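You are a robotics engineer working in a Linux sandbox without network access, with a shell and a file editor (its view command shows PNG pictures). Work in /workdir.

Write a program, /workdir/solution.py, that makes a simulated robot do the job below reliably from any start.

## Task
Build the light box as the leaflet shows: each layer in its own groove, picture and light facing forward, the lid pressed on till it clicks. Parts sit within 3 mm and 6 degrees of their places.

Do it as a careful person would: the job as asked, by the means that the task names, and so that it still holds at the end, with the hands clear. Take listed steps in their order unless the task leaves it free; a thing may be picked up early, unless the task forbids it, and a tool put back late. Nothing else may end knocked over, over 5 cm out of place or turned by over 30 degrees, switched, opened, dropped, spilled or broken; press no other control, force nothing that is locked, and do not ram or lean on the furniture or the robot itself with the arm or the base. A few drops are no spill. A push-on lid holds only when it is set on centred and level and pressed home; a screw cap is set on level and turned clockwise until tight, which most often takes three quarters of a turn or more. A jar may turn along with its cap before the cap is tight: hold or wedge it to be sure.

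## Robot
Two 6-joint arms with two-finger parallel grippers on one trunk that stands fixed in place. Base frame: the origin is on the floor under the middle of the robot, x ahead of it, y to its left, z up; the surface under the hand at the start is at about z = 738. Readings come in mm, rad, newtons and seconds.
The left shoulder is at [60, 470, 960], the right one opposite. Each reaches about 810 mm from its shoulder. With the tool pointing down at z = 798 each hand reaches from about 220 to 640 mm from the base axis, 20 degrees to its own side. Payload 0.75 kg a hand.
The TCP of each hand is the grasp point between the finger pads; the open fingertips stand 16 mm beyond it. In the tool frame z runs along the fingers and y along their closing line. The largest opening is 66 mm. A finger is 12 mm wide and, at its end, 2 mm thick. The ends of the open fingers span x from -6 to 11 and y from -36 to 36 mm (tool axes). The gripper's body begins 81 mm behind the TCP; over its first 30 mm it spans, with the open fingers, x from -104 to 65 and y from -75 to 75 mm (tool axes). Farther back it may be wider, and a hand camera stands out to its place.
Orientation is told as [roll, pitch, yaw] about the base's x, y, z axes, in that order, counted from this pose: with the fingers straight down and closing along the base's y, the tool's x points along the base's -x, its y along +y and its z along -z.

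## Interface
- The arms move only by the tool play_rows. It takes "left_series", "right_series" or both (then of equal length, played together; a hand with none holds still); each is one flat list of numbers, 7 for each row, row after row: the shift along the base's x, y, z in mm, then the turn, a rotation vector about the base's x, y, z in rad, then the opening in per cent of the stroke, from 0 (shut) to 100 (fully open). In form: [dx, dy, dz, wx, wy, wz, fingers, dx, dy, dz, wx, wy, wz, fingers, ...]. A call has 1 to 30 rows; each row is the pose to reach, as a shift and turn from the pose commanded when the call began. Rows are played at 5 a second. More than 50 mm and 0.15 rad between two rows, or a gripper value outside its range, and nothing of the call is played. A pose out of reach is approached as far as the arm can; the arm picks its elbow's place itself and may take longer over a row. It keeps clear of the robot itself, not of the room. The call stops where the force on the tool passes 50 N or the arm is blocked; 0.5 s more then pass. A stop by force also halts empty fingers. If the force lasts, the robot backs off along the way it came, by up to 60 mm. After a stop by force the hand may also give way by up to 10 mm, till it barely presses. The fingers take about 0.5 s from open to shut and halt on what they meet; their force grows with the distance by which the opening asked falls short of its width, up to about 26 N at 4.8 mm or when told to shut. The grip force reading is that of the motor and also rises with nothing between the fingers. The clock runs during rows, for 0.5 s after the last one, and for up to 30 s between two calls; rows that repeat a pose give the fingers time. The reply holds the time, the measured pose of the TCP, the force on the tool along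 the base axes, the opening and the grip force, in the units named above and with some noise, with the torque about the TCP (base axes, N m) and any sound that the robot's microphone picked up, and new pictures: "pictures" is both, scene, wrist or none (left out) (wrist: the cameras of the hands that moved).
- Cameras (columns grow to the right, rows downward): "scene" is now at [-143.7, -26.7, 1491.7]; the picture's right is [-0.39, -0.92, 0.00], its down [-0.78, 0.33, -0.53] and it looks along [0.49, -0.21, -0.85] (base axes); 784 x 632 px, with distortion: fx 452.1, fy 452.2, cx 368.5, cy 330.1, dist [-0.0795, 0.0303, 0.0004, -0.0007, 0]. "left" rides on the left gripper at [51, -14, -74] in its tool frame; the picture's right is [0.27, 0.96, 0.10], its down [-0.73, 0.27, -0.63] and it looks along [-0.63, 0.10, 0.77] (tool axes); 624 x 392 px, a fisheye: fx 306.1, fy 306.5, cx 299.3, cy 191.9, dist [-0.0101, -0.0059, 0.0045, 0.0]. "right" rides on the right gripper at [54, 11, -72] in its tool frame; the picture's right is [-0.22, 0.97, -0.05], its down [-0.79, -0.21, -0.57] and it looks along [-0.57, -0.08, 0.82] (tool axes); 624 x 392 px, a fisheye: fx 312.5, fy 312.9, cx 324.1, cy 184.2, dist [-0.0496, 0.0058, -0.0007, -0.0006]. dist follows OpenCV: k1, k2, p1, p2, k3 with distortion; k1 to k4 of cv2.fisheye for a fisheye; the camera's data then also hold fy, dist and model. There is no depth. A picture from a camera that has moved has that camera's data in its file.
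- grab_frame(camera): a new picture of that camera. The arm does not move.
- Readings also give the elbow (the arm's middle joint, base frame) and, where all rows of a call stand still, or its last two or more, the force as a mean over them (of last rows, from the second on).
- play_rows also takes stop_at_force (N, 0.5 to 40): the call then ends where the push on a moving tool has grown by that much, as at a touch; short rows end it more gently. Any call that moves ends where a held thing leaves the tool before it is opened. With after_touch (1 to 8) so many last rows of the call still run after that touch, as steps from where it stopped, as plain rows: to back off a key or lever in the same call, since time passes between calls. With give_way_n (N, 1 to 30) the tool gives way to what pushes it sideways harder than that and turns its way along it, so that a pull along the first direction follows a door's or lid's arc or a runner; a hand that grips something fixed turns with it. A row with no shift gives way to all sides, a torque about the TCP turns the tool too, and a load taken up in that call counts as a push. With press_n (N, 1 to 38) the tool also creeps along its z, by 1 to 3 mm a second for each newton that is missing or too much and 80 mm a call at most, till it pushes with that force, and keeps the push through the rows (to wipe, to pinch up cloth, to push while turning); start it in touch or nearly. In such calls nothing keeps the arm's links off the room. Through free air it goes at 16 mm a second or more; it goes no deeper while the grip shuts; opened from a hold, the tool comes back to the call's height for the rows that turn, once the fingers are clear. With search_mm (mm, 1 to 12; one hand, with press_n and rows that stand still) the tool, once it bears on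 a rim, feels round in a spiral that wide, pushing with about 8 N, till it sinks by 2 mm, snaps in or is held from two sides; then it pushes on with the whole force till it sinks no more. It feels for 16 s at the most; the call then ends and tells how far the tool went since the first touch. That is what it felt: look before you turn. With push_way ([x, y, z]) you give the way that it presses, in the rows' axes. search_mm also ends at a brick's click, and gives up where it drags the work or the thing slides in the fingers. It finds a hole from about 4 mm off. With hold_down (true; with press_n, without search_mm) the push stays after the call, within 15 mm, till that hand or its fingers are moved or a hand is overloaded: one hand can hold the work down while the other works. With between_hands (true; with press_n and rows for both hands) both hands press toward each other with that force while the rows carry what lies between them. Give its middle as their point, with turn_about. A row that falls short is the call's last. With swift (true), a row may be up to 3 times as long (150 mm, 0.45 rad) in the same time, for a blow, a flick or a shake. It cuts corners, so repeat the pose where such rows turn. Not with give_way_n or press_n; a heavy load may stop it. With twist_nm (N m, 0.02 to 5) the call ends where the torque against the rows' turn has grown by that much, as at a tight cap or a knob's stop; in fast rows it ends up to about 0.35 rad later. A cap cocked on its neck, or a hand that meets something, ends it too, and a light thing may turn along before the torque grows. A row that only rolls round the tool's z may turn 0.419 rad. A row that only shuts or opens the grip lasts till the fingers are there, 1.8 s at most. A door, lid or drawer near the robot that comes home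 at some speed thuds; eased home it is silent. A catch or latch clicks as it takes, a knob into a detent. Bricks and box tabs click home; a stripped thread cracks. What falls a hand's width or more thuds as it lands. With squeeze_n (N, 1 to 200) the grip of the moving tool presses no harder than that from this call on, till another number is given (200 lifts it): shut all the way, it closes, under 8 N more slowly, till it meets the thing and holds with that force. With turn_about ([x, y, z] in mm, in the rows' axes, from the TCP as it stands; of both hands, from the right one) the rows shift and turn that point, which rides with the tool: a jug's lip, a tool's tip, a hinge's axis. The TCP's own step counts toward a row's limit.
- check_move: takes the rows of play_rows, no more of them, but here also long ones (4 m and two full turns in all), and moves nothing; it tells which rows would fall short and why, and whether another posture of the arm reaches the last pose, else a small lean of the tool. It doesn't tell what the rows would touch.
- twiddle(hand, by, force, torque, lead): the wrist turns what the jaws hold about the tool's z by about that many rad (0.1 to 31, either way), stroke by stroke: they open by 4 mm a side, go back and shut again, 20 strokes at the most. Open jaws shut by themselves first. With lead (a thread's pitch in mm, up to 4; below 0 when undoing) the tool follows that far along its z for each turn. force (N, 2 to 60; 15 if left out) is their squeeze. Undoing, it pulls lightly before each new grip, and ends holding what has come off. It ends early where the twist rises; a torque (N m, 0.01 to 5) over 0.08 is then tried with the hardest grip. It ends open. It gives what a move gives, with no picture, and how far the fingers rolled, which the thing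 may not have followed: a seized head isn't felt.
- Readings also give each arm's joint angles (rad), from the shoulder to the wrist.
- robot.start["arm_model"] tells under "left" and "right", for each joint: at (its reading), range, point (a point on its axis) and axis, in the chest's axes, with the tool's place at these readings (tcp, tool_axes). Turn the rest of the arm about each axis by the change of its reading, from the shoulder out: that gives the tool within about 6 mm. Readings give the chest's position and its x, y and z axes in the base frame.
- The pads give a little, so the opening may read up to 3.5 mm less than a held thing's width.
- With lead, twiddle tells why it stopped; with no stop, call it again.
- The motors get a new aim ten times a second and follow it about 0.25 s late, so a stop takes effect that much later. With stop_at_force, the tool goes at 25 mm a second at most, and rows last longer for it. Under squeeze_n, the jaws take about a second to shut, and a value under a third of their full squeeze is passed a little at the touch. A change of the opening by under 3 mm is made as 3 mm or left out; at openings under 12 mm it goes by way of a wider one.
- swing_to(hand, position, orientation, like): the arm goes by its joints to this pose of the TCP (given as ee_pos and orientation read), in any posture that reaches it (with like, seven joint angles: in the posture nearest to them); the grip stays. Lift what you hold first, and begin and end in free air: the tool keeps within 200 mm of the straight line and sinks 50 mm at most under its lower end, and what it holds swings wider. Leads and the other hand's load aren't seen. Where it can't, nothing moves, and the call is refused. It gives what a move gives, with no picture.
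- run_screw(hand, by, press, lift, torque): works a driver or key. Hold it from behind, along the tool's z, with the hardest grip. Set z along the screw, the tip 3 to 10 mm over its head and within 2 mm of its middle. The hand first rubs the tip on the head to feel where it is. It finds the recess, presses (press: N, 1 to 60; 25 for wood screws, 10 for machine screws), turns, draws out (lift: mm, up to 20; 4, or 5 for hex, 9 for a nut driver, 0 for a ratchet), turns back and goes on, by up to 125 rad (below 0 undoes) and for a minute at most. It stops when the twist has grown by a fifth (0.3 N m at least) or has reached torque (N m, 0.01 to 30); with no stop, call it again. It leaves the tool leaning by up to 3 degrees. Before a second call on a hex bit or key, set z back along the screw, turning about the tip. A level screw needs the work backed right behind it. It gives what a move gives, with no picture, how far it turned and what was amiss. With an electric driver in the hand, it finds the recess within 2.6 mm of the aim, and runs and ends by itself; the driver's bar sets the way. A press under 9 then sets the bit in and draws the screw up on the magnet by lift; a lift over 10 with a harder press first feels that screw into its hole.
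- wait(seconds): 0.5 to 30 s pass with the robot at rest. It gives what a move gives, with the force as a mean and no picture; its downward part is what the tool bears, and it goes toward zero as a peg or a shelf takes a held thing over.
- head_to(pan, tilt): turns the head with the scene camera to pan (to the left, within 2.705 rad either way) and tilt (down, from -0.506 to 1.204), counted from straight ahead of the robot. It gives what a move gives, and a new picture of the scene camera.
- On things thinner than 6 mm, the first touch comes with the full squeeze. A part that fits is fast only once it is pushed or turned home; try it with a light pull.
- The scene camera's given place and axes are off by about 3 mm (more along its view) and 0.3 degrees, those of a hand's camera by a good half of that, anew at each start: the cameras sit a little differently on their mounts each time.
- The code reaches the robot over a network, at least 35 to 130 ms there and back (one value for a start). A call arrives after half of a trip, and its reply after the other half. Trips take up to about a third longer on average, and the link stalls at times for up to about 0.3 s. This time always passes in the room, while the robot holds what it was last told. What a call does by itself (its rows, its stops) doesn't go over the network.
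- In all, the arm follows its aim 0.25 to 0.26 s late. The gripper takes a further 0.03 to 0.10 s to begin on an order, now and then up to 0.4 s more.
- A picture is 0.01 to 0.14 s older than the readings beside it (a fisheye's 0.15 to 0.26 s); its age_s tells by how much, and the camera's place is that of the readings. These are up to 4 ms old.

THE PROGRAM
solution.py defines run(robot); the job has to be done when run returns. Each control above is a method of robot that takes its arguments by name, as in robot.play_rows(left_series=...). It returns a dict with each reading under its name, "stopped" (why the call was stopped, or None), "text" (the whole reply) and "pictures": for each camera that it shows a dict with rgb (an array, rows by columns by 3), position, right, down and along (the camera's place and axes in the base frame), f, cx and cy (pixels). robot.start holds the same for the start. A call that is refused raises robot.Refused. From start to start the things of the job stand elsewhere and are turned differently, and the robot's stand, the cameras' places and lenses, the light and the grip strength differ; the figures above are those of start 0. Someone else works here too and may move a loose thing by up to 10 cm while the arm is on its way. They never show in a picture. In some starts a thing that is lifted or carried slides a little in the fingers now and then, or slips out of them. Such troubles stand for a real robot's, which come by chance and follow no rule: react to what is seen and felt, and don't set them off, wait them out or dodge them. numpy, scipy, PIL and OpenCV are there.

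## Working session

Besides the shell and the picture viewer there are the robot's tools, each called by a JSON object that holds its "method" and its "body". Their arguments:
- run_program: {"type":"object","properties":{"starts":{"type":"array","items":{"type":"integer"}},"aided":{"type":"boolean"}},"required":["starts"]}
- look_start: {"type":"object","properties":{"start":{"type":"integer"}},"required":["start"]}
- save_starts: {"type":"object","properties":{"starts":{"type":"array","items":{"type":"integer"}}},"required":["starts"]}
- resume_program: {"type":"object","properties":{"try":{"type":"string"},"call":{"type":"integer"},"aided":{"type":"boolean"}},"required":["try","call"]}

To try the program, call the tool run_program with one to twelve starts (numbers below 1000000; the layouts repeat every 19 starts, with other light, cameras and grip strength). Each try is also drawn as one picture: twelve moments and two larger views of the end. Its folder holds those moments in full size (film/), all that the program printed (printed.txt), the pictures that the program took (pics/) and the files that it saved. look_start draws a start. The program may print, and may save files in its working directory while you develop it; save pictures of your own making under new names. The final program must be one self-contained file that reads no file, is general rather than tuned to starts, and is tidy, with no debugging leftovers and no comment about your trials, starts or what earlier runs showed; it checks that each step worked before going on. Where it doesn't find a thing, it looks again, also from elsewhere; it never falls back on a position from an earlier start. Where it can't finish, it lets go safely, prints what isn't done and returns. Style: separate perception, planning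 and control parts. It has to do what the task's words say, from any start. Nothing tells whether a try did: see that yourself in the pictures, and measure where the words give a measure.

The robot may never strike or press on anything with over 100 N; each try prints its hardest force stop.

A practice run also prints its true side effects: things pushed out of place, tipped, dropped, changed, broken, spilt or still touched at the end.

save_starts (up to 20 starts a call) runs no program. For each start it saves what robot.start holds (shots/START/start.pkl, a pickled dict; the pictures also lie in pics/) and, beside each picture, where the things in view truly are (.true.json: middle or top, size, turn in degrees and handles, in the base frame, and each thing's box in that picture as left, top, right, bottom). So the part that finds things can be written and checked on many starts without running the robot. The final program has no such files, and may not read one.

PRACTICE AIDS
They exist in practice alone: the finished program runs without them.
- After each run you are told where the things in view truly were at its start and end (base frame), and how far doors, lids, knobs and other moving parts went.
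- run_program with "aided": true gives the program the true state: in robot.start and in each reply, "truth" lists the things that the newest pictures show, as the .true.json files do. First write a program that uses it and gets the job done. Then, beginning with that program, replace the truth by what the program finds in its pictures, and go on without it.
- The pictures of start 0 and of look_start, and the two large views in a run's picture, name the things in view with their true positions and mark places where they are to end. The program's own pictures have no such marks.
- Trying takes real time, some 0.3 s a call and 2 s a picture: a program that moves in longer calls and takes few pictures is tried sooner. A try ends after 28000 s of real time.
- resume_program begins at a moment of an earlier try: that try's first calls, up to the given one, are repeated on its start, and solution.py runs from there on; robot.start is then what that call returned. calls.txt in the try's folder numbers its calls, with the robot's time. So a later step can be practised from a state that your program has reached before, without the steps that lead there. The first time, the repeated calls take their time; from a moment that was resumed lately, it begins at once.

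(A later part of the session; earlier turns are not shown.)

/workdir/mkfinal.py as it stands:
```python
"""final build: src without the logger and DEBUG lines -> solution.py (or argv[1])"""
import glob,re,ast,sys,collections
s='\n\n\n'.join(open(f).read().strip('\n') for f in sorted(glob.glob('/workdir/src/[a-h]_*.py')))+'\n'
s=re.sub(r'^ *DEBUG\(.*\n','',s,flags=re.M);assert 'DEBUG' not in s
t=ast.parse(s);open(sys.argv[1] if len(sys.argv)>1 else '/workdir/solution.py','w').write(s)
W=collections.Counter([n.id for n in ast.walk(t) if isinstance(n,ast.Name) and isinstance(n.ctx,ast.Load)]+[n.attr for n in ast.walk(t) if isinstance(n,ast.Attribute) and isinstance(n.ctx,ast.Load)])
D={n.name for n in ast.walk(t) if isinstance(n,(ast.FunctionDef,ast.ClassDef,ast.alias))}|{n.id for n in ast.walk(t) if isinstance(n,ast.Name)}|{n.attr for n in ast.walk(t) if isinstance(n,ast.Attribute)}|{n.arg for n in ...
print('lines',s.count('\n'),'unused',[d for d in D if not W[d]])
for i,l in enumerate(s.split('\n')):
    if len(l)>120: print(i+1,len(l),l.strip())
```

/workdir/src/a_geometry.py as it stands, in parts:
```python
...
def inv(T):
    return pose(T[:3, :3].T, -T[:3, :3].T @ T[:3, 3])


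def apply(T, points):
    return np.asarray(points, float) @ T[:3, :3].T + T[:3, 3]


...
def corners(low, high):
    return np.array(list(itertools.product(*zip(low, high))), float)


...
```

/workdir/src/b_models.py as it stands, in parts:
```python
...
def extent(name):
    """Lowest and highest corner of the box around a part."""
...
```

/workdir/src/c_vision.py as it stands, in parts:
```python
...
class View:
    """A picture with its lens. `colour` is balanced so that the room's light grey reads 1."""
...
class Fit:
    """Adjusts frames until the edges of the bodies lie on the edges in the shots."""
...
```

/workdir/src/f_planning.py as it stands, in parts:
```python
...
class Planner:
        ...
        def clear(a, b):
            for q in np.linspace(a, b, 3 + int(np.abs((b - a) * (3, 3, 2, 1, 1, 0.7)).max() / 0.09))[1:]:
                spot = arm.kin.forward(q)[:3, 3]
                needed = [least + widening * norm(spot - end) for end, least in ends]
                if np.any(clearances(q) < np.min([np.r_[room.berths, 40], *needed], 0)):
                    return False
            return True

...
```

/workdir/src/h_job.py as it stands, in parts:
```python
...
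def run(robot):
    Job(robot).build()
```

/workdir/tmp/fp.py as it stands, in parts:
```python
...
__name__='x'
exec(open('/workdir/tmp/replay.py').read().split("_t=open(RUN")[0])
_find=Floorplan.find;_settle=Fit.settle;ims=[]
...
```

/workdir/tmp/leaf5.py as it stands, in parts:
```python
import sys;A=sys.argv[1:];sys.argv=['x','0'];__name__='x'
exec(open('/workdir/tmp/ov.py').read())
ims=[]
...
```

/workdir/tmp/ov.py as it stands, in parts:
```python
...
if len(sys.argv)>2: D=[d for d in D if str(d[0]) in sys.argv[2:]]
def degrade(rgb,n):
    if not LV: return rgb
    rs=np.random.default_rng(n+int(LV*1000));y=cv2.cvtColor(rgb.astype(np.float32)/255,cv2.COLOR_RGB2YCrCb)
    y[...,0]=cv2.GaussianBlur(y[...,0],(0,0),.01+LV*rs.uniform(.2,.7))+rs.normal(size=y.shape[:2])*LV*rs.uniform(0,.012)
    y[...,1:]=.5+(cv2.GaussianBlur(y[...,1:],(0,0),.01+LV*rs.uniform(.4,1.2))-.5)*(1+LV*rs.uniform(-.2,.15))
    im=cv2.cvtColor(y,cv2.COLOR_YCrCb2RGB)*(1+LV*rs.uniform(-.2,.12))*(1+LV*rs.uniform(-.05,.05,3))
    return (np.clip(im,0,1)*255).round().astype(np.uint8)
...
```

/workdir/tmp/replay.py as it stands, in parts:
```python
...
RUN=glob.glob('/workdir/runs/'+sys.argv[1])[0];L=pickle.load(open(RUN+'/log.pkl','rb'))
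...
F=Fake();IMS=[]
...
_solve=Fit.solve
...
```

{"method": "run_program", "body": {"starts": [100003,111110,122221,133333,144447,155551,166664,177773,188886,199990,210011,221118]}}

```text
start 100003: the program ran to its end; ended at 544 s after 343 calls; force stops 0; side effects: none; picture: runs/023_start100003/film.png
truly, at the start (base frame, mm): fir tree layer middle [351.0, 100.0, 799.0], turned -104.0 degrees; light panel middle [561.0, 89.0, 799.0], turned 77.0 degrees; stag layer middle [474.0, 188.0, 799.0], turned -103.0 degrees; hill layer middle [466.0, -301.0, 799.0], turned -103.0 degrees; clear pane middle [269.0, -254.0, 799.0], turned -103.0 degrees; night sky layer middle [337.0, -388.0, 799.0], turned -103.0 degrees; light box lid middle [312.0, -87.0, 763.0], turned -98.0 degrees; light box case middle [436.0, -107.0, 804.0], turned -103.0 degrees; grey project board middle [394.0, -97.0, 753.0], turned -103.0 degrees
truly, at the end (base frame, mm): fir tree layer middle [429.0, -105.0, 808.0], turned -104.0 degrees; stag layer middle [417.0, -102.0, 808.0], turned -103.0 degrees; hill layer middle [440.0, -108.0, 808.0], turned -103.0 degrees; clear pane middle [406.0, -100.0, 808.0], turned -103.0 degrees; light box lid middle [435.0, -107.0, 868.0], turned -104.0 degrees
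The light box is built.
calls 344 pics 82 real 556 cpu 28

start 111110: the program ran to its end; ended at 543 s after 319 calls; force stops 0; side effects: none; picture: runs/023_start111110/film.png
truly, at the start (base frame, mm): fir tree layer middle [326.0, 4.0, 797.0], turned -104.0 degrees; light panel middle [520.0, -5.0, 797.0], turned 79.0 degrees; stag layer middle [454.0, 94.0, 797.0], turned -103.0 degrees; hill layer middle [444.0, -406.0, 797.0], turned -104.0 degrees; clear pane middle [237.0, -357.0, 797.0], turned -103.0 degrees; night sky layer middle [313.0, -496.0, 797.0], turned -103.0 degrees; light box lid middle [284.0, -171.0, 760.0], turned 81.0 degrees; light box case middle [410.0, -207.0, 803.0], turned -103.0 degrees; grey project board middle [367.0, -197.0, 750.0], turned -103.0 degrees; light box leaflet middle [654.0, -395.0, 869.0], turned -104.0 degrees
truly, at the end (base frame, mm): fir tree layer middle [403.0, -206.0, 806.0], turned -103.0 degrees; stag layer middle [391.0, -203.0, 806.0], turned -104.0 degrees; hill layer middle [414.0, -210.0, 806.0], turned -103.0 degrees; clear pane middle [379.0, -201.0, 806.0], turned -103.0 degrees; light box lid middle [409.0, -208.0, 868.0], turned 77.0 degrees; top plate middle [604.0, 530.0, 759.0], turned -103.0 degrees
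The light box is built.
calls 320 pics 78 real 523 cpu 24

start 122221: the program ran to its end; ended at 615 s after 391 calls; force stops 0; side effects: none; picture: runs/023_start122221/film.png
truly, at the start (base frame, mm): fir tree layer middle [416.0, 181.0, 806.0], turned -80.0 degrees; light panel middle [620.0, 256.0, 806.0], turned 100.0 degrees; stag layer middle [500.0, 316.0, 806.0], turned -80.0 degrees; hill layer middle [692.0, -157.0, 806.0], turned -80.0 degrees; clear pane middle [478.0, -188.0, 806.0], turned -80.0 degrees; night sky layer middle [605.0, -294.0, 806.0], turned -80.0 degrees; light box lid middle [430.0, -4.0, 768.0], turned 77.0 degrees; top plate middle [474.0, 779.0, 764.0], turned -80.0 degrees; hand wheel middle [444.0, 905.0, 777.0], turned -170.0 degrees; press parts board middle [524.0, 844.0, 760.0], turned -80.0 degrees; pressure block middle [555.0, 782.0, 763.0], turned -32.0 degrees; black thumb nut middle [524.0, 914.0, 759.0], turned -80.0 degrees; foil roll middle [608.0, 801.0, 774.0], turned -170.0 degrees; black thumb nut middle [588.0, 925.0, 759.0], turned -80.0 degrees
truly, at the end (base frame, mm): fir tree layer middle [575.0, 17.0, 816.0], turned -80.0 degrees; stag layer middle [563.0, 15.0, 816.0], turned -80.0 degrees; hill layer middle [587.0, 19.0, 816.0], turned -80.0 degrees; clear pane middle [551.0, 13.0, 816.0], turned -80.0 degrees; light box lid middle [582.0, 17.0, 878.0], turned 100.0 degrees; top plate middle [474.0, 779.0, 764.0], turned -80.0 degrees; pressure block middle [555.0, 782.0, 763.0], turned -32.0 degrees; hand wheel middle [444.0, 905.0, 777.0], turned -170.0 degrees
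The light box is built.
calls 392 pics 87 real 637 cpu 31

start 133333: the program ran to its end; ended at 550 s after 328 calls; force stops 0; side effects: none; picture: runs/023_start133333/film.png
truly, at the start (base frame, mm): fir tree layer middle [351.0, 33.0, 796.0], turned -97.0 degrees; light panel middle [566.0, 45.0, 796.0], turned 83.0 degrees; stag layer middle [467.0, 136.0, 796.0], turned -97.0 degrees; hill layer middle [512.0, -362.0, 796.0], turned -97.0 degrees; clear pane middle [307.0, -335.0, 796.0], turned -97.0 degrees; night sky layer middle [390.0, -464.0, 796.0], turned -97.0 degrees; light box lid middle [347.0, -152.0, 760.0], turned 79.0 degrees; light box case middle [460.0, -168.0, 802.0], turned -97.0 degrees; grey project board middle [416.0, -162.0, 750.0], turned -97.0 degrees; light box leaflet middle [723.0, -296.0, 877.0], turned -95.0 degrees
truly, at the end (base frame, mm): fir tree layer middle [453.0, -167.0, 806.0], turned -97.0 degrees; stag layer middle [440.0, -166.0, 806.0], turned -97.0 degrees; hill layer middle [464.0, -168.0, 806.0], turned -97.0 degrees; clear pane middle [430.0, -165.0, 806.0], turned -97.0 degrees; light box lid middle [459.0, -168.0, 867.0], turned 83.0 degrees; hand wheel middle [584.0, 732.0, 773.0], turned 173.0 degrees; top plate middle [605.0, 644.0, 755.0], turned -111.0 degrees
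The light box is built.
calls 329 pics 78 real 539 cpu 26

start 144447: the program ran to its end; ended at 548 s after 351 calls; force stops 0; side effects: none; picture: runs/023_start144447/film.png
truly, at the start (base frame, mm): fir tree layer middle [349.0, 70.0, 794.0], turned -87.0 degrees; light panel middle [552.0, 116.0, 794.0], turned 92.0 degrees; stag layer middle [447.0, 187.0, 794.0], turned -88.0 degrees; hill layer middle [567.0, -281.0, 794.0], turned -88.0 degrees; clear pane middle [366.0, -290.0, 794.0], turned -88.0 degrees; night sky layer middle [469.0, -399.0, 794.0], turned -88.0 degrees; light box lid middle [348.0, -110.0, 759.0], turned 92.0 degrees; light box case middle [485.0, -105.0, 800.0], turned -88.0 degrees; grey project board middle [443.0, -106.0, 749.0], turned -88.0 degrees
truly, at the end (base frame, mm): fir tree layer middle [479.0, -104.0, 804.0], turned -87.0 degrees; stag layer middle [467.0, -104.0, 804.0], turned -88.0 degrees; hill layer middle [490.0, -104.0, 804.0], turned -88.0 degrees; clear pane middle [456.0, -105.0, 804.0], turned -88.0 degrees; light box lid middle [485.0, -104.0, 863.0], turned 92.0 degrees; top plate middle [471.0, 656.0, 758.0], turned -88.0 degrees; hand wheel middle [454.0, 806.0, 774.0], turned -178.0 degrees; pressure block middle [551.0, 650.0, 757.0], turned -83.0 degrees; press parts board middle [539.0, 723.0, 754.0], turned -88.0 degrees
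The light box is built.
calls 352 pics 86 real 547 cpu 26

start 155551: the program ran to its end; ended at 541 s after 330 calls; force stops 0; side effects: none; picture: runs/023_start155551/film.png
truly, at the start (base frame, mm): fir tree layer middle [326.0, 4.0, 797.0], turned -104.0 degrees; light panel middle [520.0, -5.0, 797.0], turned 79.0 degrees; stag layer middle [454.0, 94.0, 797.0], turned -103.0 degrees; hill layer middle [444.0, -406.0, 797.0], turned -104.0 degrees; clear pane middle [236.0, -357.0, 797.0], turned -103.0 degrees; night sky layer middle [313.0, -496.0, 797.0], turned -103.0 degrees; light box lid middle [284.0, -171.0, 760.0], turned 81.0 degrees; light box case middle [410.0, -207.0, 803.0], turned -103.0 degrees; grey project board middle [367.0, -197.0, 750.0], turned -103.0 degrees; light box leaflet middle [654.0, -395.0, 869.0], turned -104.0 degrees
truly, at the end (base frame, mm): fir tree layer middle [400.0, -206.0, 806.0], turned -104.0 degrees; stag layer middle [389.0, -203.0, 806.0], turned -104.0 degrees; hill layer middle [411.0, -208.0, 806.0], turned -104.0 degrees; clear pane middle [377.0, -201.0, 806.0], turned -104.0 degrees; light box lid middle [407.0, -208.0, 868.0], turned 76.0 degrees; top plate middle [604.0, 530.0, 759.0], turned -103.0 degrees
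The light box is built.
calls 331 pics 80 real 536 cpu 27

start 166664: the program ran to its end; ended at 565 s after 346 calls; force stops 0; side effects: none; picture: runs/023_start166664/film.png
truly, at the start (base frame, mm): fir tree layer middle [382.0, 61.0, 803.0], turned -104.0 degrees; light panel middle [584.0, 49.0, 803.0], turned 76.0 degrees; stag layer middle [501.0, 147.0, 803.0], turned -104.0 degrees; hill layer middle [490.0, -333.0, 803.0], turned -104.0 degrees; clear pane middle [294.0, -283.0, 803.0], turned -104.0 degrees; night sky layer middle [363.0, -417.0, 803.0], turned -104.0 degrees; light box lid middle [336.0, -115.0, 768.0], turned 84.0 degrees; light box case middle [459.0, -142.0, 809.0], turned -104.0 degrees; grey project board middle [418.0, -131.0, 758.0], turned -104.0 degrees
truly, at the end (base frame, mm): fir tree layer middle [453.0, -140.0, 812.0], turned -104.0 degrees; stag layer middle [441.0, -138.0, 812.0], turned -104.0 degrees; hill layer middle [463.0, -142.0, 812.0], turned -104.0 degrees; clear pane middle [430.0, -134.0, 812.0], turned -104.0 degrees; light box lid middle [459.0, -142.0, 871.0], turned 76.0 degrees
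The light box is built.
calls 347 pics 80 real 542 cpu 28

start 177773: the program ran to its end; ended at 521 s after 329 calls; force stops 0; side effects: none; picture: runs/023_start177773/film.png
truly, at the start (base frame, mm): fir tree layer middle [349.0, 70.0, 794.0], turned -87.0 degrees; light panel middle [552.0, 116.0, 794.0], turned 92.0 degrees; stag layer middle [447.0, 187.0, 794.0], turned -88.0 degrees; hill layer middle [567.0, -281.0, 794.0], turned -88.0 degrees; clear pane middle [367.0, -290.0, 794.0], turned -88.0 degrees; night sky layer middle [467.0, -399.0, 794.0], turned -88.0 degrees; light box lid middle [348.0, -110.0, 759.0], turned 92.0 degrees; light box case middle [485.0, -105.0, 800.0], turned -88.0 degrees; grey project board middle [443.0, -106.0, 749.0], turned -88.0 degrees
truly, at the end (base frame, mm): fir tree layer middle [479.0, -105.0, 804.0], turned -88.0 degrees; stag layer middle [468.0, -104.0, 804.0], turned -87.0 degrees; hill layer middle [491.0, -104.0, 804.0], turned -88.0 degrees; clear pane middle [456.0, -105.0, 804.0], turned -88.0 degrees; light box lid middle [486.0, -104.0, 863.0], turned 92.0 degrees; top plate middle [471.0, 656.0, 758.0], turned -88.0 degrees; hand wheel middle [454.0, 806.0, 774.0], turned -178.0 degrees; pressure block middle [551.0, 650.0, 757.0], turned -83.0 degrees; press parts board middle [539.0, 723.0, 754.0], turned -88.0 degrees
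The light box is built.
calls 330 pics 80 real 526 cpu 27

start 188886: the program ran to its end; ended at 591 s after 352 calls; force stops 0; side effects: none; picture: runs/023_start188886/film.png
truly, at the start (base frame, mm): fir tree layer middle [367.0, 13.0, 805.0], turned -103.0 degrees; light panel middle [578.0, 3.0, 805.0], turned 77.0 degrees; stag layer middle [494.0, 103.0, 805.0], turned -103.0 degrees; hill layer middle [484.0, -394.0, 805.0], turned -104.0 degrees; clear pane middle [278.0, -345.0, 805.0], turned -103.0 degrees; night sky layer middle [354.0, -483.0, 805.0], turned -103.0 degrees; light box lid middle [325.0, -157.0, 769.0], turned 72.0 degrees; light box case middle [450.0, -197.0, 811.0], turned -103.0 degrees; grey project board middle [407.0, -186.0, 759.0], turned -103.0 degrees
truly, at the end (base frame, mm): fir tree layer middle [443.0, -196.0, 815.0], turned -104.0 degrees; stag layer middle [432.0, -193.0, 815.0], turned -103.0 degrees; hill layer middle [454.0, -199.0, 815.0], turned -103.0 degrees; clear pane middle [419.0, -190.0, 815.0], turned -103.0 degrees; light box lid middle [449.0, -197.0, 876.0], turned 76.0 degrees
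The light box is built.
calls 353 pics 82 real 564 cpu 24

start 199990: the program ran to its end; ended at 606 s after 363 calls; force stops 0; side effects: none; picture: runs/023_start199990/film.png
truly, at the start (base frame, mm): fir tree layer middle [382.0, 61.0, 803.0], turned -104.0 degrees; light panel middle [584.0, 49.0, 803.0], turned 76.0 degrees; stag layer middle [501.0, 147.0, 803.0], turned -104.0 degrees; hill layer middle [490.0, -333.0, 803.0], turned -104.0 degrees; clear pane middle [294.0, -283.0, 803.0], turned -104.0 degrees; night sky layer middle [363.0, -417.0, 803.0], turned -104.0 degrees; light box lid middle [336.0, -115.0, 768.0], turned 84.0 degrees; light box case middle [459.0, -142.0, 809.0], turned -104.0 degrees; grey project board middle [418.0, -131.0, 758.0], turned -104.0 degrees; light box leaflet middle [674.0, -363.0, 878.0], turned -108.0 degrees
truly, at the end (base frame, mm): fir tree layer middle [452.0, -140.0, 812.0], turned -104.0 degrees; stag layer middle [441.0, -138.0, 812.0], turned -104.0 degrees; hill layer middle [463.0, -144.0, 812.0], turned -104.0 degrees; clear pane middle [430.0, -135.0, 812.0], turned -104.0 degrees; light box lid middle [459.0, -142.0, 871.0], turned 76.0 degrees
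The light box is built.
calls 364 pics 86 real 572 cpu 23

start 210011: the program ran to its end; ended at 493 s after 329 calls; force stops 0; side effects: none; picture: runs/023_start210011/film.png
truly, at the start (base frame, mm): fir tree layer middle [352.0, 166.0, 794.0], turned -83.0 degrees; light panel middle [534.0, 229.0, 794.0], turned 101.0 degrees; stag layer middle [441.0, 296.0, 794.0], turned -83.0 degrees; hill layer middle [606.0, -182.0, 794.0], turned -83.0 degrees; clear pane middle [398.0, -207.0, 794.0], turned -83.0 degrees; night sky layer middle [511.0, -313.0, 794.0], turned -83.0 degrees; light box lid middle [359.0, 32.0, 757.0], turned -167.0 degrees; light box case middle [508.0, -5.0, 800.0], turned -83.0 degrees; grey project board middle [464.0, -10.0, 746.0], turned -83.0 degrees
truly, at the end (base frame, mm): fir tree layer middle [500.0, -6.0, 804.0], turned -83.0 degrees; stag layer middle [489.0, -7.0, 804.0], turned -83.0 degrees; hill layer middle [513.0, -5.0, 804.0], turned -83.0 degrees; clear pane middle [477.0, -7.0, 804.0], turned -83.0 degrees; light box lid middle [507.0, -5.0, 866.0], turned 97.0 degrees; top plate middle [407.0, 718.0, 755.0], turned -98.0 degrees; pressure block middle [482.0, 671.0, 753.0], turned -98.0 degrees; foil roll middle [557.0, 698.0, 766.0], turned 172.0 degrees; press parts board middle [482.0, 771.0, 751.0], turned -98.0 degrees; hand wheel middle [408.0, 898.0, 769.0], turned 7.0 degrees
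The light box is built.
calls 330 pics 82 real 503 cpu 25

start 221118: the program ran to its end; ended at 578 s after 354 calls; force stops 0; side effects: none; picture: runs/023_start221118/film.png
truly, at the start (base frame, mm): fir tree layer middle [382.0, 61.0, 803.0], turned -104.0 degrees; light panel middle [584.0, 49.0, 803.0], turned 76.0 degrees; stag layer middle [501.0, 147.0, 803.0], turned -104.0 degrees; hill layer middle [490.0, -333.0, 803.0], turned -104.0 degrees; clear pane middle [294.0, -283.0, 803.0], turned -104.0 degrees; night sky layer middle [363.0, -417.0, 803.0], turned -104.0 degrees; light box lid middle [336.0, -115.0, 768.0], turned 84.0 degrees; light box case middle [459.0, -142.0, 809.0], turned -104.0 degrees; grey project board middle [418.0, -131.0, 758.0], turned -104.0 degrees; light box leaflet middle [674.0, -363.0, 878.0], turned -108.0 degrees; top plate middle [671.0, 596.0, 766.0], turned -104.0 degrees; hand wheel middle [695.0, 730.0, 779.0], turned 168.0 degrees
truly, at the end (base frame, mm): fir tree layer middle [452.0, -140.0, 812.0], turned -104.0 degrees; stag layer middle [441.0, -137.0, 812.0], turned -104.0 degrees; hill layer middle [463.0, -143.0, 812.0], turned -104.0 degrees; clear pane middle [429.0, -135.0, 812.0], turned -104.0 degrees; light box lid middle [458.0, -142.0, 871.0], turned 76.0 degrees
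The light box is built.
calls 355 pics 82 real 571 cpu 25
```

```bash
cd /workdir && python3 tmp/audit.py '023*' 5
```

```text
100003 z -0.2 -0.8 0.1 0.1 -0.0 0.7 -0.5 miss 16 press 8 15 22 snap #330 moved
111110 z -0.5 -0.3 0.0 -0.1 -0.2 0.2 -1.0 miss 15 press 8 15 22 snap #307 moved
122221 z -0.3 -1.2 0.0 -0.0 0.1 0.6 -0.3 miss 14 press 8 15 snap #378 moved
     #340 stopped in row 4 (left hand): the held thing left the tool; the commanded pose is now the measured one
     #340 TROUBLE lid it has slipped out of the fingers
133333 z 0.1 -0.5 0.1 0.2 -0.0 0.7 -0.5 miss 14 press 8 15 22 snap #315 moved
144447 z -0.1 -0.6 0.1 0.1 0.5 1.1 -0.9 miss 18 press 8 15 22 snap #337 moved
155551 z 0.2 -0.6 0.4 0.3 0.4 0.5 -0.5 miss 15 press 8 15 snap #317 moved
     #280 TROUBLE lid it is not where it was
166664 z 0.1 -0.8 0.4 0.4 0.4 1.0 -0.6 miss 14 press 8 15 22 snap #334 moved
177773 z -0.1 -1.0 0.3 0.3 0.2 0.8 -0.9 miss 15 press 8 snap #315 moved
188886 z -0.2 -0.0 0.1 0.1 0.1 0.6 -0.4 miss 15 press 8 15 snap #339 moved
199990 z -0.4 -0.6 0.1 0.0 -0.0 0.6 -0.5 miss 17 press 8 15 snap #350 moved
210011 z 0.0 -1.1 0.1 0.1 0.1 0.7 -0.4 miss 16 press 8 15 22 snap #315 moved
221118 z -0.2 -0.6 0.3 0.2 0.2 0.8 -0.5 miss 15 press 8 snap #342 moved
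```

```bash
cd /workdir && cp -r src old/src_023; cat > tmp/stress.py <<'EOF'
"""stress.py RUN LEVEL: every measurement of a replay is also made on degraded pictures and compared"""
import sys,copy
LV=float(sys.argv[2]);sys.argv=['x',sys.argv[1],'100000','100000'];__name__='x'
exec(open('/workdir/tmp/replay.py').read());cv2.setNumThreads(1)
s=open('/workdir/tmp/ov.py').read();exec(s[s.index('def degrade'):s.index('S={}')])
BAD=[False];_V=View.__init__;seed=int(RUN.split('start')[1])
def V(s,p): _V(s,{**p,'rgb':degrade(p['rgb'],seed+int(p['cx']))} if BAD[0] else p)
View.__init__=V;SH=[];OUT=[]
def solve2(s,*a,**k):
    m=_solve(s,*a,**k);SH.append((sys._getframe(1).f_code.co_name[:4],round(float(m.share),2)));return m
Fit.solve=solve2
def wrap(name):
    f=getattr(Eyes,name)
    def g(s,*a):
        i=F.i;keep=[(dict(r.__dict__),{**r.error.__dict__,'samples':list(r.error.samples)}) for r in s.arms];BAD[0]=True;SH.clear()
        try: b=f(s,*a)
        except Trouble: b=None
        shb=list(SH);SH.clear();BAD[0]=False;F.i=i
        for r,(d,e) in zip(s.arms,keep): r.__dict__=d;r.error.__dict__=e
        what=a[1] if name=='sight' else a[0] if name=='inspect' else a[0].held
        o=f(s,*a)
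        if o is not None:
            if b is None: e=99
            elif name=='inspect': e=abs(o-b)*2
            else:
                c=corners(*extent(what));c=c[c[:,2]>1] if name=='sight' else c[c[:,2]<1];d=np.abs(apply(inv(o)@b,c)-c);e=(d*(.4 if name=='sight' else 1)).max()
            OUT.append((round(float(e),1),F.i,name,what,[x for x in SH if x[0]!='regi'][:1],shb[:3]))
        return o
    setattr(Eyes,name,g)
for n in('sight','gauge','inspect'): wrap(n)
import io,contextlib
with contextlib.redirect_stdout(io.StringIO()):
    try: run(F)
    except Done: pass
print(seed,F.i,len(OUT),*[o for o in sorted(OUT)[::-1] if o[0]>1.8][:4],sep='\n   ' if any(o[0]>1.8 for o in OUT) and 0 else ' ')
EOF
for d in runs/023*; do echo $(basename $d) 1; done | OMP_NUM_THREADS=1 timeout 570 xargs -P 2 -n2 python3 tmp/stress.py
```

```text
111110 319 42 (3.1, 113, 'inspect', 'night', [('insp', 0.69)], [('regi', 0.92), ('regi', 0.95), ('insp', 0.84)])
100003 343 45 (1.9, 243, 'gauge', 'stag', [('find', 0.85)], [('regi', 0.98), ('regi', 0.93), ('find', 0.86)])
133333 328 43
122221 391 51
155551 330 42
144447 351 47 (2.8, 278, 'gauge', 'pane', [('find', 0.84)], [('regi', 0.91), ('regi', 0.94), ('find', 0.83)])
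166664 346 45
177773 329 44
199990 363 48
188886 352 46 (3.3, 255, 'gauge', 'stag', [('find', 0.88)], [('regi', 0.96), ('regi', 0.89), ('find', 0.87)])
221118 354 46
210011 329 45
```

```bash
cd /workdir && python3 mkfinal.py && wc solution.py && python3 -c "import ast;ast.parse(open('solution.py').read())" && grep -n "truth\|open(\|pickle\|imwrite\|save" solution.py | head -20
```

```text
lines 2041 unused ['run', '_', '__init__', 'numpy']
 2041 12066 97224 solution.py
```

```bash
cd /workdir && sed -n 1,420p solution.py
```

```text
"""Builds the light box: six layers go into their grooves, back to front, and the lid is pressed on.

The parts of this file: geometry, models of the kit and the hand, perception, planning, control, the job.
Lengths are in mm and angles in rad. The axes of the case and of every part in its place are
x from the front to the back, y to the left and z up; the origin is the middle of the underside.
"""
import contextlib
import heapq
import itertools
from collections import namedtuple

import cv2
import numpy as np
from scipy import ndimage
from scipy.linalg import block_diag
from scipy.spatial import ConvexHull
from scipy.spatial.distance import cdist
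from scipy.spatial.transform import Rotation

DEG = np.pi / 180
X, Y, Z = np.eye(3)
FINGERS_DOWN = np.diag([-1.0, 1.0, -1.0])


class Trouble(Exception):
    """A step did not work."""


# ======================================================================== geometry

def rot(vector):
    return cv2.Rodrigues(np.asarray(vector, float))[0]


def rotvec(matrix):
    return Rotation.from_matrix(matrix).as_rotvec()


def rx(a):
    c, s = np.cos(a), np.sin(a)
    return np.array([[1, 0, 0], [0, c, -s], [0, s, c]])


def ry(a):
    c, s = np.cos(a), np.sin(a)
    return np.array([[c, 0, s], [0, 1, 0], [-s, 0, c]])


def rz(a):
    c, s = np.cos(a), np.sin(a)
    return np.array([[c, -s, 0], [s, c, 0], [0, 0, 1]])


def pose(R=None, p=(0, 0, 0)):
    T = np.eye(4)
    if R is not None:
        T[:3, :3] = R
    T[:3, 3] = p
    return T


def shift(x=0.0, y=0.0, z=0.0):
    return pose(p=(x, y, z))


def inv(T):
    return pose(T[:3, :3].T, -T[:3, :3].T @ T[:3, 3])


def apply(T, points):
    return np.asarray(points, float) @ T[:3, :3].T + T[:3, 3]


def norm(v):
    return np.linalg.norm(v, axis=-1)


def unit(v):
    v = np.asarray(v, float)
    return v / np.maximum(norm(v), 1e-12)[..., None]


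def twist(T):
    """Turn and shift of a pose as six numbers."""
    return np.r_[rotvec(T[:3, :3]), T[:3, 3]]


def untwist(d):
    return pose(rot(d[:3]), d[3:6])


def stages(A, B, stride, turn, least=1):
    """Poses on the straight way from A to B, no farther apart than a stride and a turn."""
    way = twist(inv(A) @ B)
    count = max(least, int(max(norm(way[3:]) / stride, norm(way[:3]) / turn)) + 1)
    return [A @ untwist(way * (k + 1) / count) for k in range(count)]


def heading(T):
    return np.arctan2(-T[0, 1], T[1, 1])


def upright(T):
    return pose(rz(heading(T)), T[:3, 3])


def corners(low, high):
    return np.array(list(itertools.product(*zip(low, high))), float)


def grid(*axes):
    return np.stack(np.meshgrid(*axes, indexing="ij"), -1).reshape(-1, len(axes)).astype(float)


class Kinematics:
    """Closed-form model of one arm. Joints: waist, shoulder, elbow, forearm roll, wrist bend, wrist roll."""

    JOINTS = [0, 1, 3, 4, 5, 6]

    def __init__(self, start, side):
        model = start["arm_model"][side]
        point, axis = np.array(model["point"]), np.array(model["axis"])
        upper, fore, hand = point[3] - point[1], point[5] - point[3], np.array(model["tcp"]) - point[5]
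        self.shoulder = point[1] + start["chest position"]
        self.upper, self.fore, self.hand = norm(upper), norm(fore), norm(hand)
        self.crank = np.arctan2(np.cross(axis[1], Z) @ upper, upper[2]) - model["at"][1]
        self.low, self.high = np.array(model["range"])[self.JOINTS].T

    def links(self, q):
        """Elbow point, wrist point and tool pose."""
        waist = rz(q[0])
        elbow = self.shoulder + waist @ ry(q[1] + self.crank)[:, 2] * self.upper
        forearm = waist @ ry(q[1] + q[2])
        wrist = elbow + forearm[:, 2] * self.fore
        R = forearm @ rz(q[3]) @ ry(q[4]) @ rz(q[5])
        return elbow, wrist, pose(R, wrist + R[:, 2] * self.hand)

    def forward(self, q):
        return self.links(q)[2]

    def to_wrist(self, T):
        return T[:3, 3] - T[:3, 2] * self.hand - self.shoulder

    def spare(self, T):
        """How much farther the arm could stretch; the shoulder's stop keeps the elbow bent when the wrist is low."""
        w = self.to_wrist(T)
        bend = np.clip(np.arctan2(norm(w[:2]), w[2]) - self.crank - self.high[1] + 0.015, 0.1, 1.3)
        return self.upper * np.cos(bend) + np.sqrt(self.fore ** 2 - (self.upper * np.sin(bend)) ** 2) - norm(w)

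    def inverse(self, T):
        """Joints for a tool pose with the elbow up; for a pose out of reach, those of the stretched arm."""
        w = self.to_wrist(T)
        a, b = self.upper, self.fore
        d = min(max(norm(w), 60.0), a + b - 0.5)
        slope = np.arctan2(np.hypot(w[0], w[1]), w[2])
        q0 = np.arctan2(w[1], w[0])
        q1 = slope - np.arccos((a * a + d * d - b * b) / (2 * a * d)) - self.crank
        q2 = slope + np.arccos((b * b + d * d - a * a) / (2 * b * d)) - q1
        M = (rz(q0) @ ry(q1 + q2)).T @ T[:3, :3]
        bend = np.arccos(min(max(M[2, 2], -1.0), 1.0))
        return np.array([q0, q1, q2, np.arctan2(M[1, 2], M[0, 2]), bend, np.arctan2(M[2, 1], -M[2, 0])])

    def nearest(self, T):
        """Joints that come as near to a tool pose as the arm can."""
        within = pose(p=-unit(self.to_wrist(T)) * max(0.0, -self.spare(T))) @ T
        return np.clip(self.inverse(within), self.low + 0.012, self.high - 0.012)

    def allows(self, q, margin=0.04):
        margins = margin * np.array([1, 0, 1, 1, 1, 1])
        return bool(np.all((q > self.low + margins) & (q < self.high - margins)) and q[4] > 0.22 + margin)

    def screws(self, q):
        """The joints' axes, a point on each, and the tool pose."""
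        elbow, wrist, T = self.links(q)
        sideways = rz(q[0])[:, 1]
        axes = np.array([Z, sideways, sideways, unit(wrist - elbow), T[:3, :3] @ rz(-q[5])[:, 1], T[:3, 2]])
        return axes, np.array([self.shoulder, self.shoulder, elbow, wrist, wrist, wrist]), T

    def jacobian(self, q):
        """Twist of the tool, in its own axes, for each joint."""
        axes, points, T = self.screws(q)
        return np.hstack([axes @ T[:3, :3], np.cross(axes, T[:3, 3] - points) @ T[:3, :3]]).T

    def load(self, q):
        """The arm's own weight on each joint, about 1 when it is large."""
        axes, points, T = self.screws(q)
        levers = np.outer([1, 1, 0, 0, 0, 0], points[2] - self.shoulder) + 1.4 * (points[3] - points) + 72 * T[:3, 2]
        return -np.cross(axes, levers)[:, 2] / [700, 700, 400, 70, 70, 70]


# ======================================================================== models of the kit and the hand
# Sizes of the kit are those at scale 1; its scale is measured with the cameras.

CASE_HALF = np.array([41.8, 75.0])
CASE_HEIGHT = 111.3
CASE_WALL = 3.6
CASE_FLOOR = 9.5
FUNNEL_DEPTH = 7.7
RIB_TIP, RIB_FACE, GROOVE_BED = 62.9, 61.1, 67.7
Groove = namedtuple("Groove", "x mouth width")
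GROOVES = [Groove(29.5, 11.2, 6.5)] + [Groove(16.12 - 11.45 * i, 7.8, 3.1) for i in range(5)]

LAYER_HALF, LAYER_HEIGHT = 66.8, 100.2
THICKNESS = {"panel": 5.6, "night": 2.2, "hill": 2.2, "fir": 2.2, "stag": 2.2, "pane": 1.8}
FRAMES = ("hill", "fir", "stag")
PICTURES = ("night",) + FRAMES  # from the one that hides most of what is behind it to the one that hides least
WINDOW_CORNER = 57.2, 87.3
PANEL_LIGHT, PANEL_COVER = (59.7, 7.7, 86.9), (28.8, 27.3, 57.0)  # on its front and back: half width, bottom, top
HOLDER_HALF, HOLDER_HEIGHT = np.array([11.0, 43.0]), 17.0

LID_HALF = np.array([46.3, 79.4])
LID_HEIGHT, LID_SKIRT = 12.2, 7.5
KNOB_RADIUS, KNOB_TOP = 11.1, 29.0

LEAFLET = pose(ry(35 * DEG), (270, -120, 135))  # the sloping plane behind the case in which it is looked for
BOARD_LEVEL = 747.0  # roughly; the cameras measure it
STROKE, FULL_SQUEEZE = 66.0, 200
FINGERTIP = 16.0
BITE, FRAME_BITE = 20.0, 15.5  # how far the fingertips reach over a layer's edge, and over a frame's narrow bar


def hull(points):
    """Bounding planes of a convex solid."""
    return np.unique(ConvexHull(points).equations.round(6), axis=0)


class Shape:
    """Convex solids, and points on the edges of their faces.

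    An edge point counts while its own face is seen and the face beyond the edge is turned
    toward the eye by less than `limit` (0: only as an outline). `look` names what the own face
    looks like, and `span` is the face's width, which has to fill a few pixels.
    """

    FIELDS = ("point", "step", "inward", "face", "beyond", "limit", "span", "weight", "look")

    def __init__(self):
        self.solids, self.rows = [], []

    def edge(self, a, b, inward, face, beyond, look, count, limit=0.0, span=1e3, weight=1.0):
        a, b = np.array(a, float), np.array(b, float)
        for share in (np.arange(count) + 1) / (count + 1):
            self.rows.append((a + (b - a) * share, (b - a) / count, inward, face, beyond, limit, span, weight, look))

    def prism(self, outline, bottom, top, look, spacing):
        """An upright prism on a counter-clockwise outline."""
        outline = np.column_stack([outline, np.zeros(len(outline))])
        self.solids.append(hull(np.vstack([outline + Z * bottom, outline + Z * top])))
        sides = np.roll(outline, -1, 0) - outline
        normals = unit(np.cross(sides, Z))
        rising = max(2, int((top - bottom) / spacing))
        for i, (a, side, normal) in enumerate(zip(outline, sides, normals)):
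            count = max(2, int(norm(side) / spacing))
            span = min(np.ptp(outline @ normal), top - bottom)
            weight = 3.0 if norm(side) < 0.1 * np.ptp(outline @ normal) else 1.0
            for height, cap in ((top, Z), (bottom, -Z)):
                ends = a + Z * height, a + side + Z * height
                self.edge(*ends, -normal, cap, normal, look, count, weight=weight)
                self.edge(*ends, -cap, normal, cap, look, count, weight=weight)
                self.edge(*ends, -normal, cap, -normal, "crease", count, span=span, weight=0.5 * weight)
            ends = a + Z * bottom, a + Z * top
            self.edge(*ends, unit(side), normal, normals[i - 1], look, rising)
            self.edge(*ends, -unit(sides[i - 1]), normals[i - 1], normal, look, rising)

    def done(self):
        for name, column in zip(self.FIELDS, zip(*self.rows)):
            setattr(self, name, np.array(column))
        return self


def rectangle(half):
    return np.array([(1, -1), (1, 1), (-1, 1), (-1, -1)]) * np.asarray(half)


def case_shape():
    shape = Shape()
    (d, w), top, low = CASE_HALF, CASE_HEIGHT, CASE_HEIGHT - FUNNEL_DEPTH
    back, mouth = d - CASE_WALL, w - CASE_WALL
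    shape.solids += [hull(corners((back, -w, 0), (d, w, top))), hull(corners((-d, -w, 0), (d, w, CASE_FLOOR)))]

    def outline(a, b, one, other, count):
        shape.edge(a, b, -other, one, other, "darker", count)
        shape.edge(a, b, -one, other, one, "darker", count)

    outline((d, -w, top), (d, w, top), Z, X, 24)
    for s in (-1, 1):
        out = s * Y
        outline((s * d, -60, 0), (s * d, 60, 0), -Z, s * X, 14)
        outline((-28, s * w, 0), (28, s * w, 0), -Z, out, 8)
        outline((-d, s * w, top), (d, s * w, top), Z, out, 16)
        for end in (-1, 1):
            outline((end * d, s * w, 8), (end * d, s * w, top), end * X, out, 14)
        shape.solids.append(hull(np.vstack([corners((-d, s * GROOVE_BED, 0), (d, s * w, low)),
                                            corners((-d, s * mouth, top), (d, s * w, top))])))
        shape.edge((-d, s * GROOVE_BED, 12), (-d, s * GROOVE_BED, low), -out, -X, Z, "brighter", 12, 2, 7)
        shape.edge((-d, s * RIB_FACE, 12), (-d, s * RIB_FACE, low), out, -X, -out, "brighter", 10, span=7)
        bounds = [Groove(back, 0, 0)] + GROOVES + [Groove(-d, 0, 0)]
        for behind, before in zip(bounds, bounds[1:]):
            a, b = before.x + before.mouth / 2, behind.x - behind.mouth / 2
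            a_low, b_low = before.x + before.width / 2, behind.x - behind.width / 2
            shape.solids.append(hull(np.vstack([corners((a_low, s * RIB_FACE, 0), (b_low, s * mouth, low)),
                                                corners((a, s * RIB_TIP, top), (b, s * mouth, top))])))
            for x, x_low, inward, groove in ((a, a_low, X, before), (b, b_low, -X, behind)):
                if x > -d:
                    shape.edge((x, s * RIB_TIP, top), (x, s * mouth, top), inward, Z, Z, "brighter", 3, 2, 4.5)
                if groove.width:
                    shape.edge((x_low, s * RIB_FACE, 15), (x_low, s * RIB_FACE, low), inward,
                               unit(-0.3 * out - inward), -inward, "brighter", 5, 0.05, weight=0.6)
            shape.edge((a, s * mouth, top), (b, s * mouth, top), -out, Z, Z, "brighter", 2, 2)
            shape.edge((a, s * RIB_TIP, top), (b, s * RIB_TIP, top), out, Z, Z, "brighter", 2, 2)
    return shape.done()


def layer_shape(name):
    shape, half = Shape(), THICKNESS[name] / 2
    shape.prism(rectangle((half, LAYER_HALF)), 0, LAYER_HEIGHT, name, 4.5)

    def patch(side, y, bottom, top, look):
        x, face = side * half, side * X
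        for z, inward in ((bottom, Z), (top, -Z)):
            shape.edge((x, -y, z), (x, y, z), inward, face, -face, look, int(y / 2.5), span=9)
        for s in (-1, 1):
            shape.edge((x, s * y, bottom), (x, s * y, top), -s * Y, face, -face, look, int((top - bottom) / 5), span=9)

    def window(side, y, top):
        x, face = side * half, side * X
        shape.edge((x, -y, top), (x, y, top), Z, face, -Z, name, 22, span=9)
        for s in (-1, 1):
            shape.edge((x, s * y, 55), (x, s * y, top), s * Y, face, -s * Y, name, 6, span=9)

    if name == "panel":
        patch(-1, *PANEL_LIGHT, "brighter")
        patch(1, *PANEL_COVER, "darker")
    if name in FRAMES:
        window(-1, *WINDOW_CORNER)
        window(1, *WINDOW_CORNER)
    shape.done()
    if name in PICTURES:
        unprinted_back = shape.face[:, 0] > 0.5
        shape.look[unprinted_back] = "pale"
    return shape


def lid_shape():
    shape = Shape()
    shape.prism(rectangle(LID_HALF), 0, LID_HEIGHT, "dark", 4.0)
    around = np.arange(20) * 18 * DEG
    shape.prism(KNOB_RADIUS * np.column_stack([np.cos(around), np.sin(around)]), LID_HEIGHT, KNOB_TOP, "brass", 4.0)
    return shape.done()


def holder_shape():
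    shape = Shape()
    shape.solids.append(hull(corners((*-HOLDER_HALF, -1), (*HOLDER_HALF, HOLDER_HEIGHT))))
    return shape


def hand_shape(width):
    """What a hand hides from a camera, with the fingers that far apart."""
    shape = Shape()
    for s in (-1, 1):
        inner = s * width / 2
        shape.solids.append(hull(np.vstack([corners((-7, inner + s * 0.8, 17), (7, inner + s * 4, 17)),
                                            corners((-26, inner + s * 6, -45), (26, inner + s * 27, -45))])))
        shape.solids.append(hull(corners((-27, inner + s * 6, -85), (27, inner + s * 37, -34))))
    shape.solids.append(hull(corners((-40, -75, -125), (36, 75, -80))))
    return shape


SHAPES = {name: layer_shape(name) for name in THICKNESS}
SHAPES.update(case=case_shape(), lid=lid_shape(), holder=holder_shape())


def extent(name):
    """Lowest and highest corner of the box around a part."""
    if name == "case":
        return np.array([(*-CASE_HALF, 0), (*CASE_HALF, CASE_HEIGHT)])
    if name == "lid":
        return np.array([(*-LID_HALF, 0), (*LID_HALF, LID_HEIGHT)])
    if name == "holder":
        return np.array([(*-HOLDER_HALF, 0), (*HOLDER_HALF, HOLDER_HEIGHT)])
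    return np.array([(-THICKNESS[name] / 2, -LAYER_HALF, 0), (THICKNESS[name] / 2, LAYER_HALF, LAYER_HEIGHT)])


HAND_BALLS = np.array([(0, y, -103, 28) for y in (-50, -17, 17, 50)]
                      + [(46, 0, -86, 22), (-48, 0, -118, 22), (-80, 0, -108, 28), (0, 0, -150, 40)], float)
FINGER_BALLS = np.array([(0, 1, 10, 6), (0, 4, -4, 10), (0, 9, -24, 17), (0, 17, -55, 26)], float)


def hand_balls(width):
    """Balls (middle and radius) that cover a hand."""
    finger = FINGER_BALLS + (0, width / 2, 0, 0)
    return np.vstack([HAND_BALLS, finger, finger * (1, -1, 1, 1)])


def part_balls(name, scale):
    low, high = extent(name) * scale
    axes = [np.linspace(a + 4, b - 4, int((b - a) / 16) + 1) if b - a > 16 else [(a + b) / 2]
            for a, b in zip(low, high)]
    return grid(*axes, [8])


def moved(T, balls):
    return np.column_stack([apply(T, balls[:, :3]), balls[:, 3]])


def between_pads(grip):
    """The nearest pose of a layer, in tool axes, that lies flat between the shut fingers."""
    normal = grip[:3, 0] * np.sign(grip[1, 0])
    flat = pose(rot(np.cross(normal, Y))) @ grip
    return shift(y=-flat[1, 3]) @ flat


class Kit:
    """Where the things are, as last seen. `seated` gives the groove of each layer that is in the case."""

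    def __init__(self):
        self.scale, self.case = 1.0, None
        self.order = ["panel", *PICTURES, "pane", "lid"]
        self.loose, self.seated, self.holders = {}, {}, {}
```

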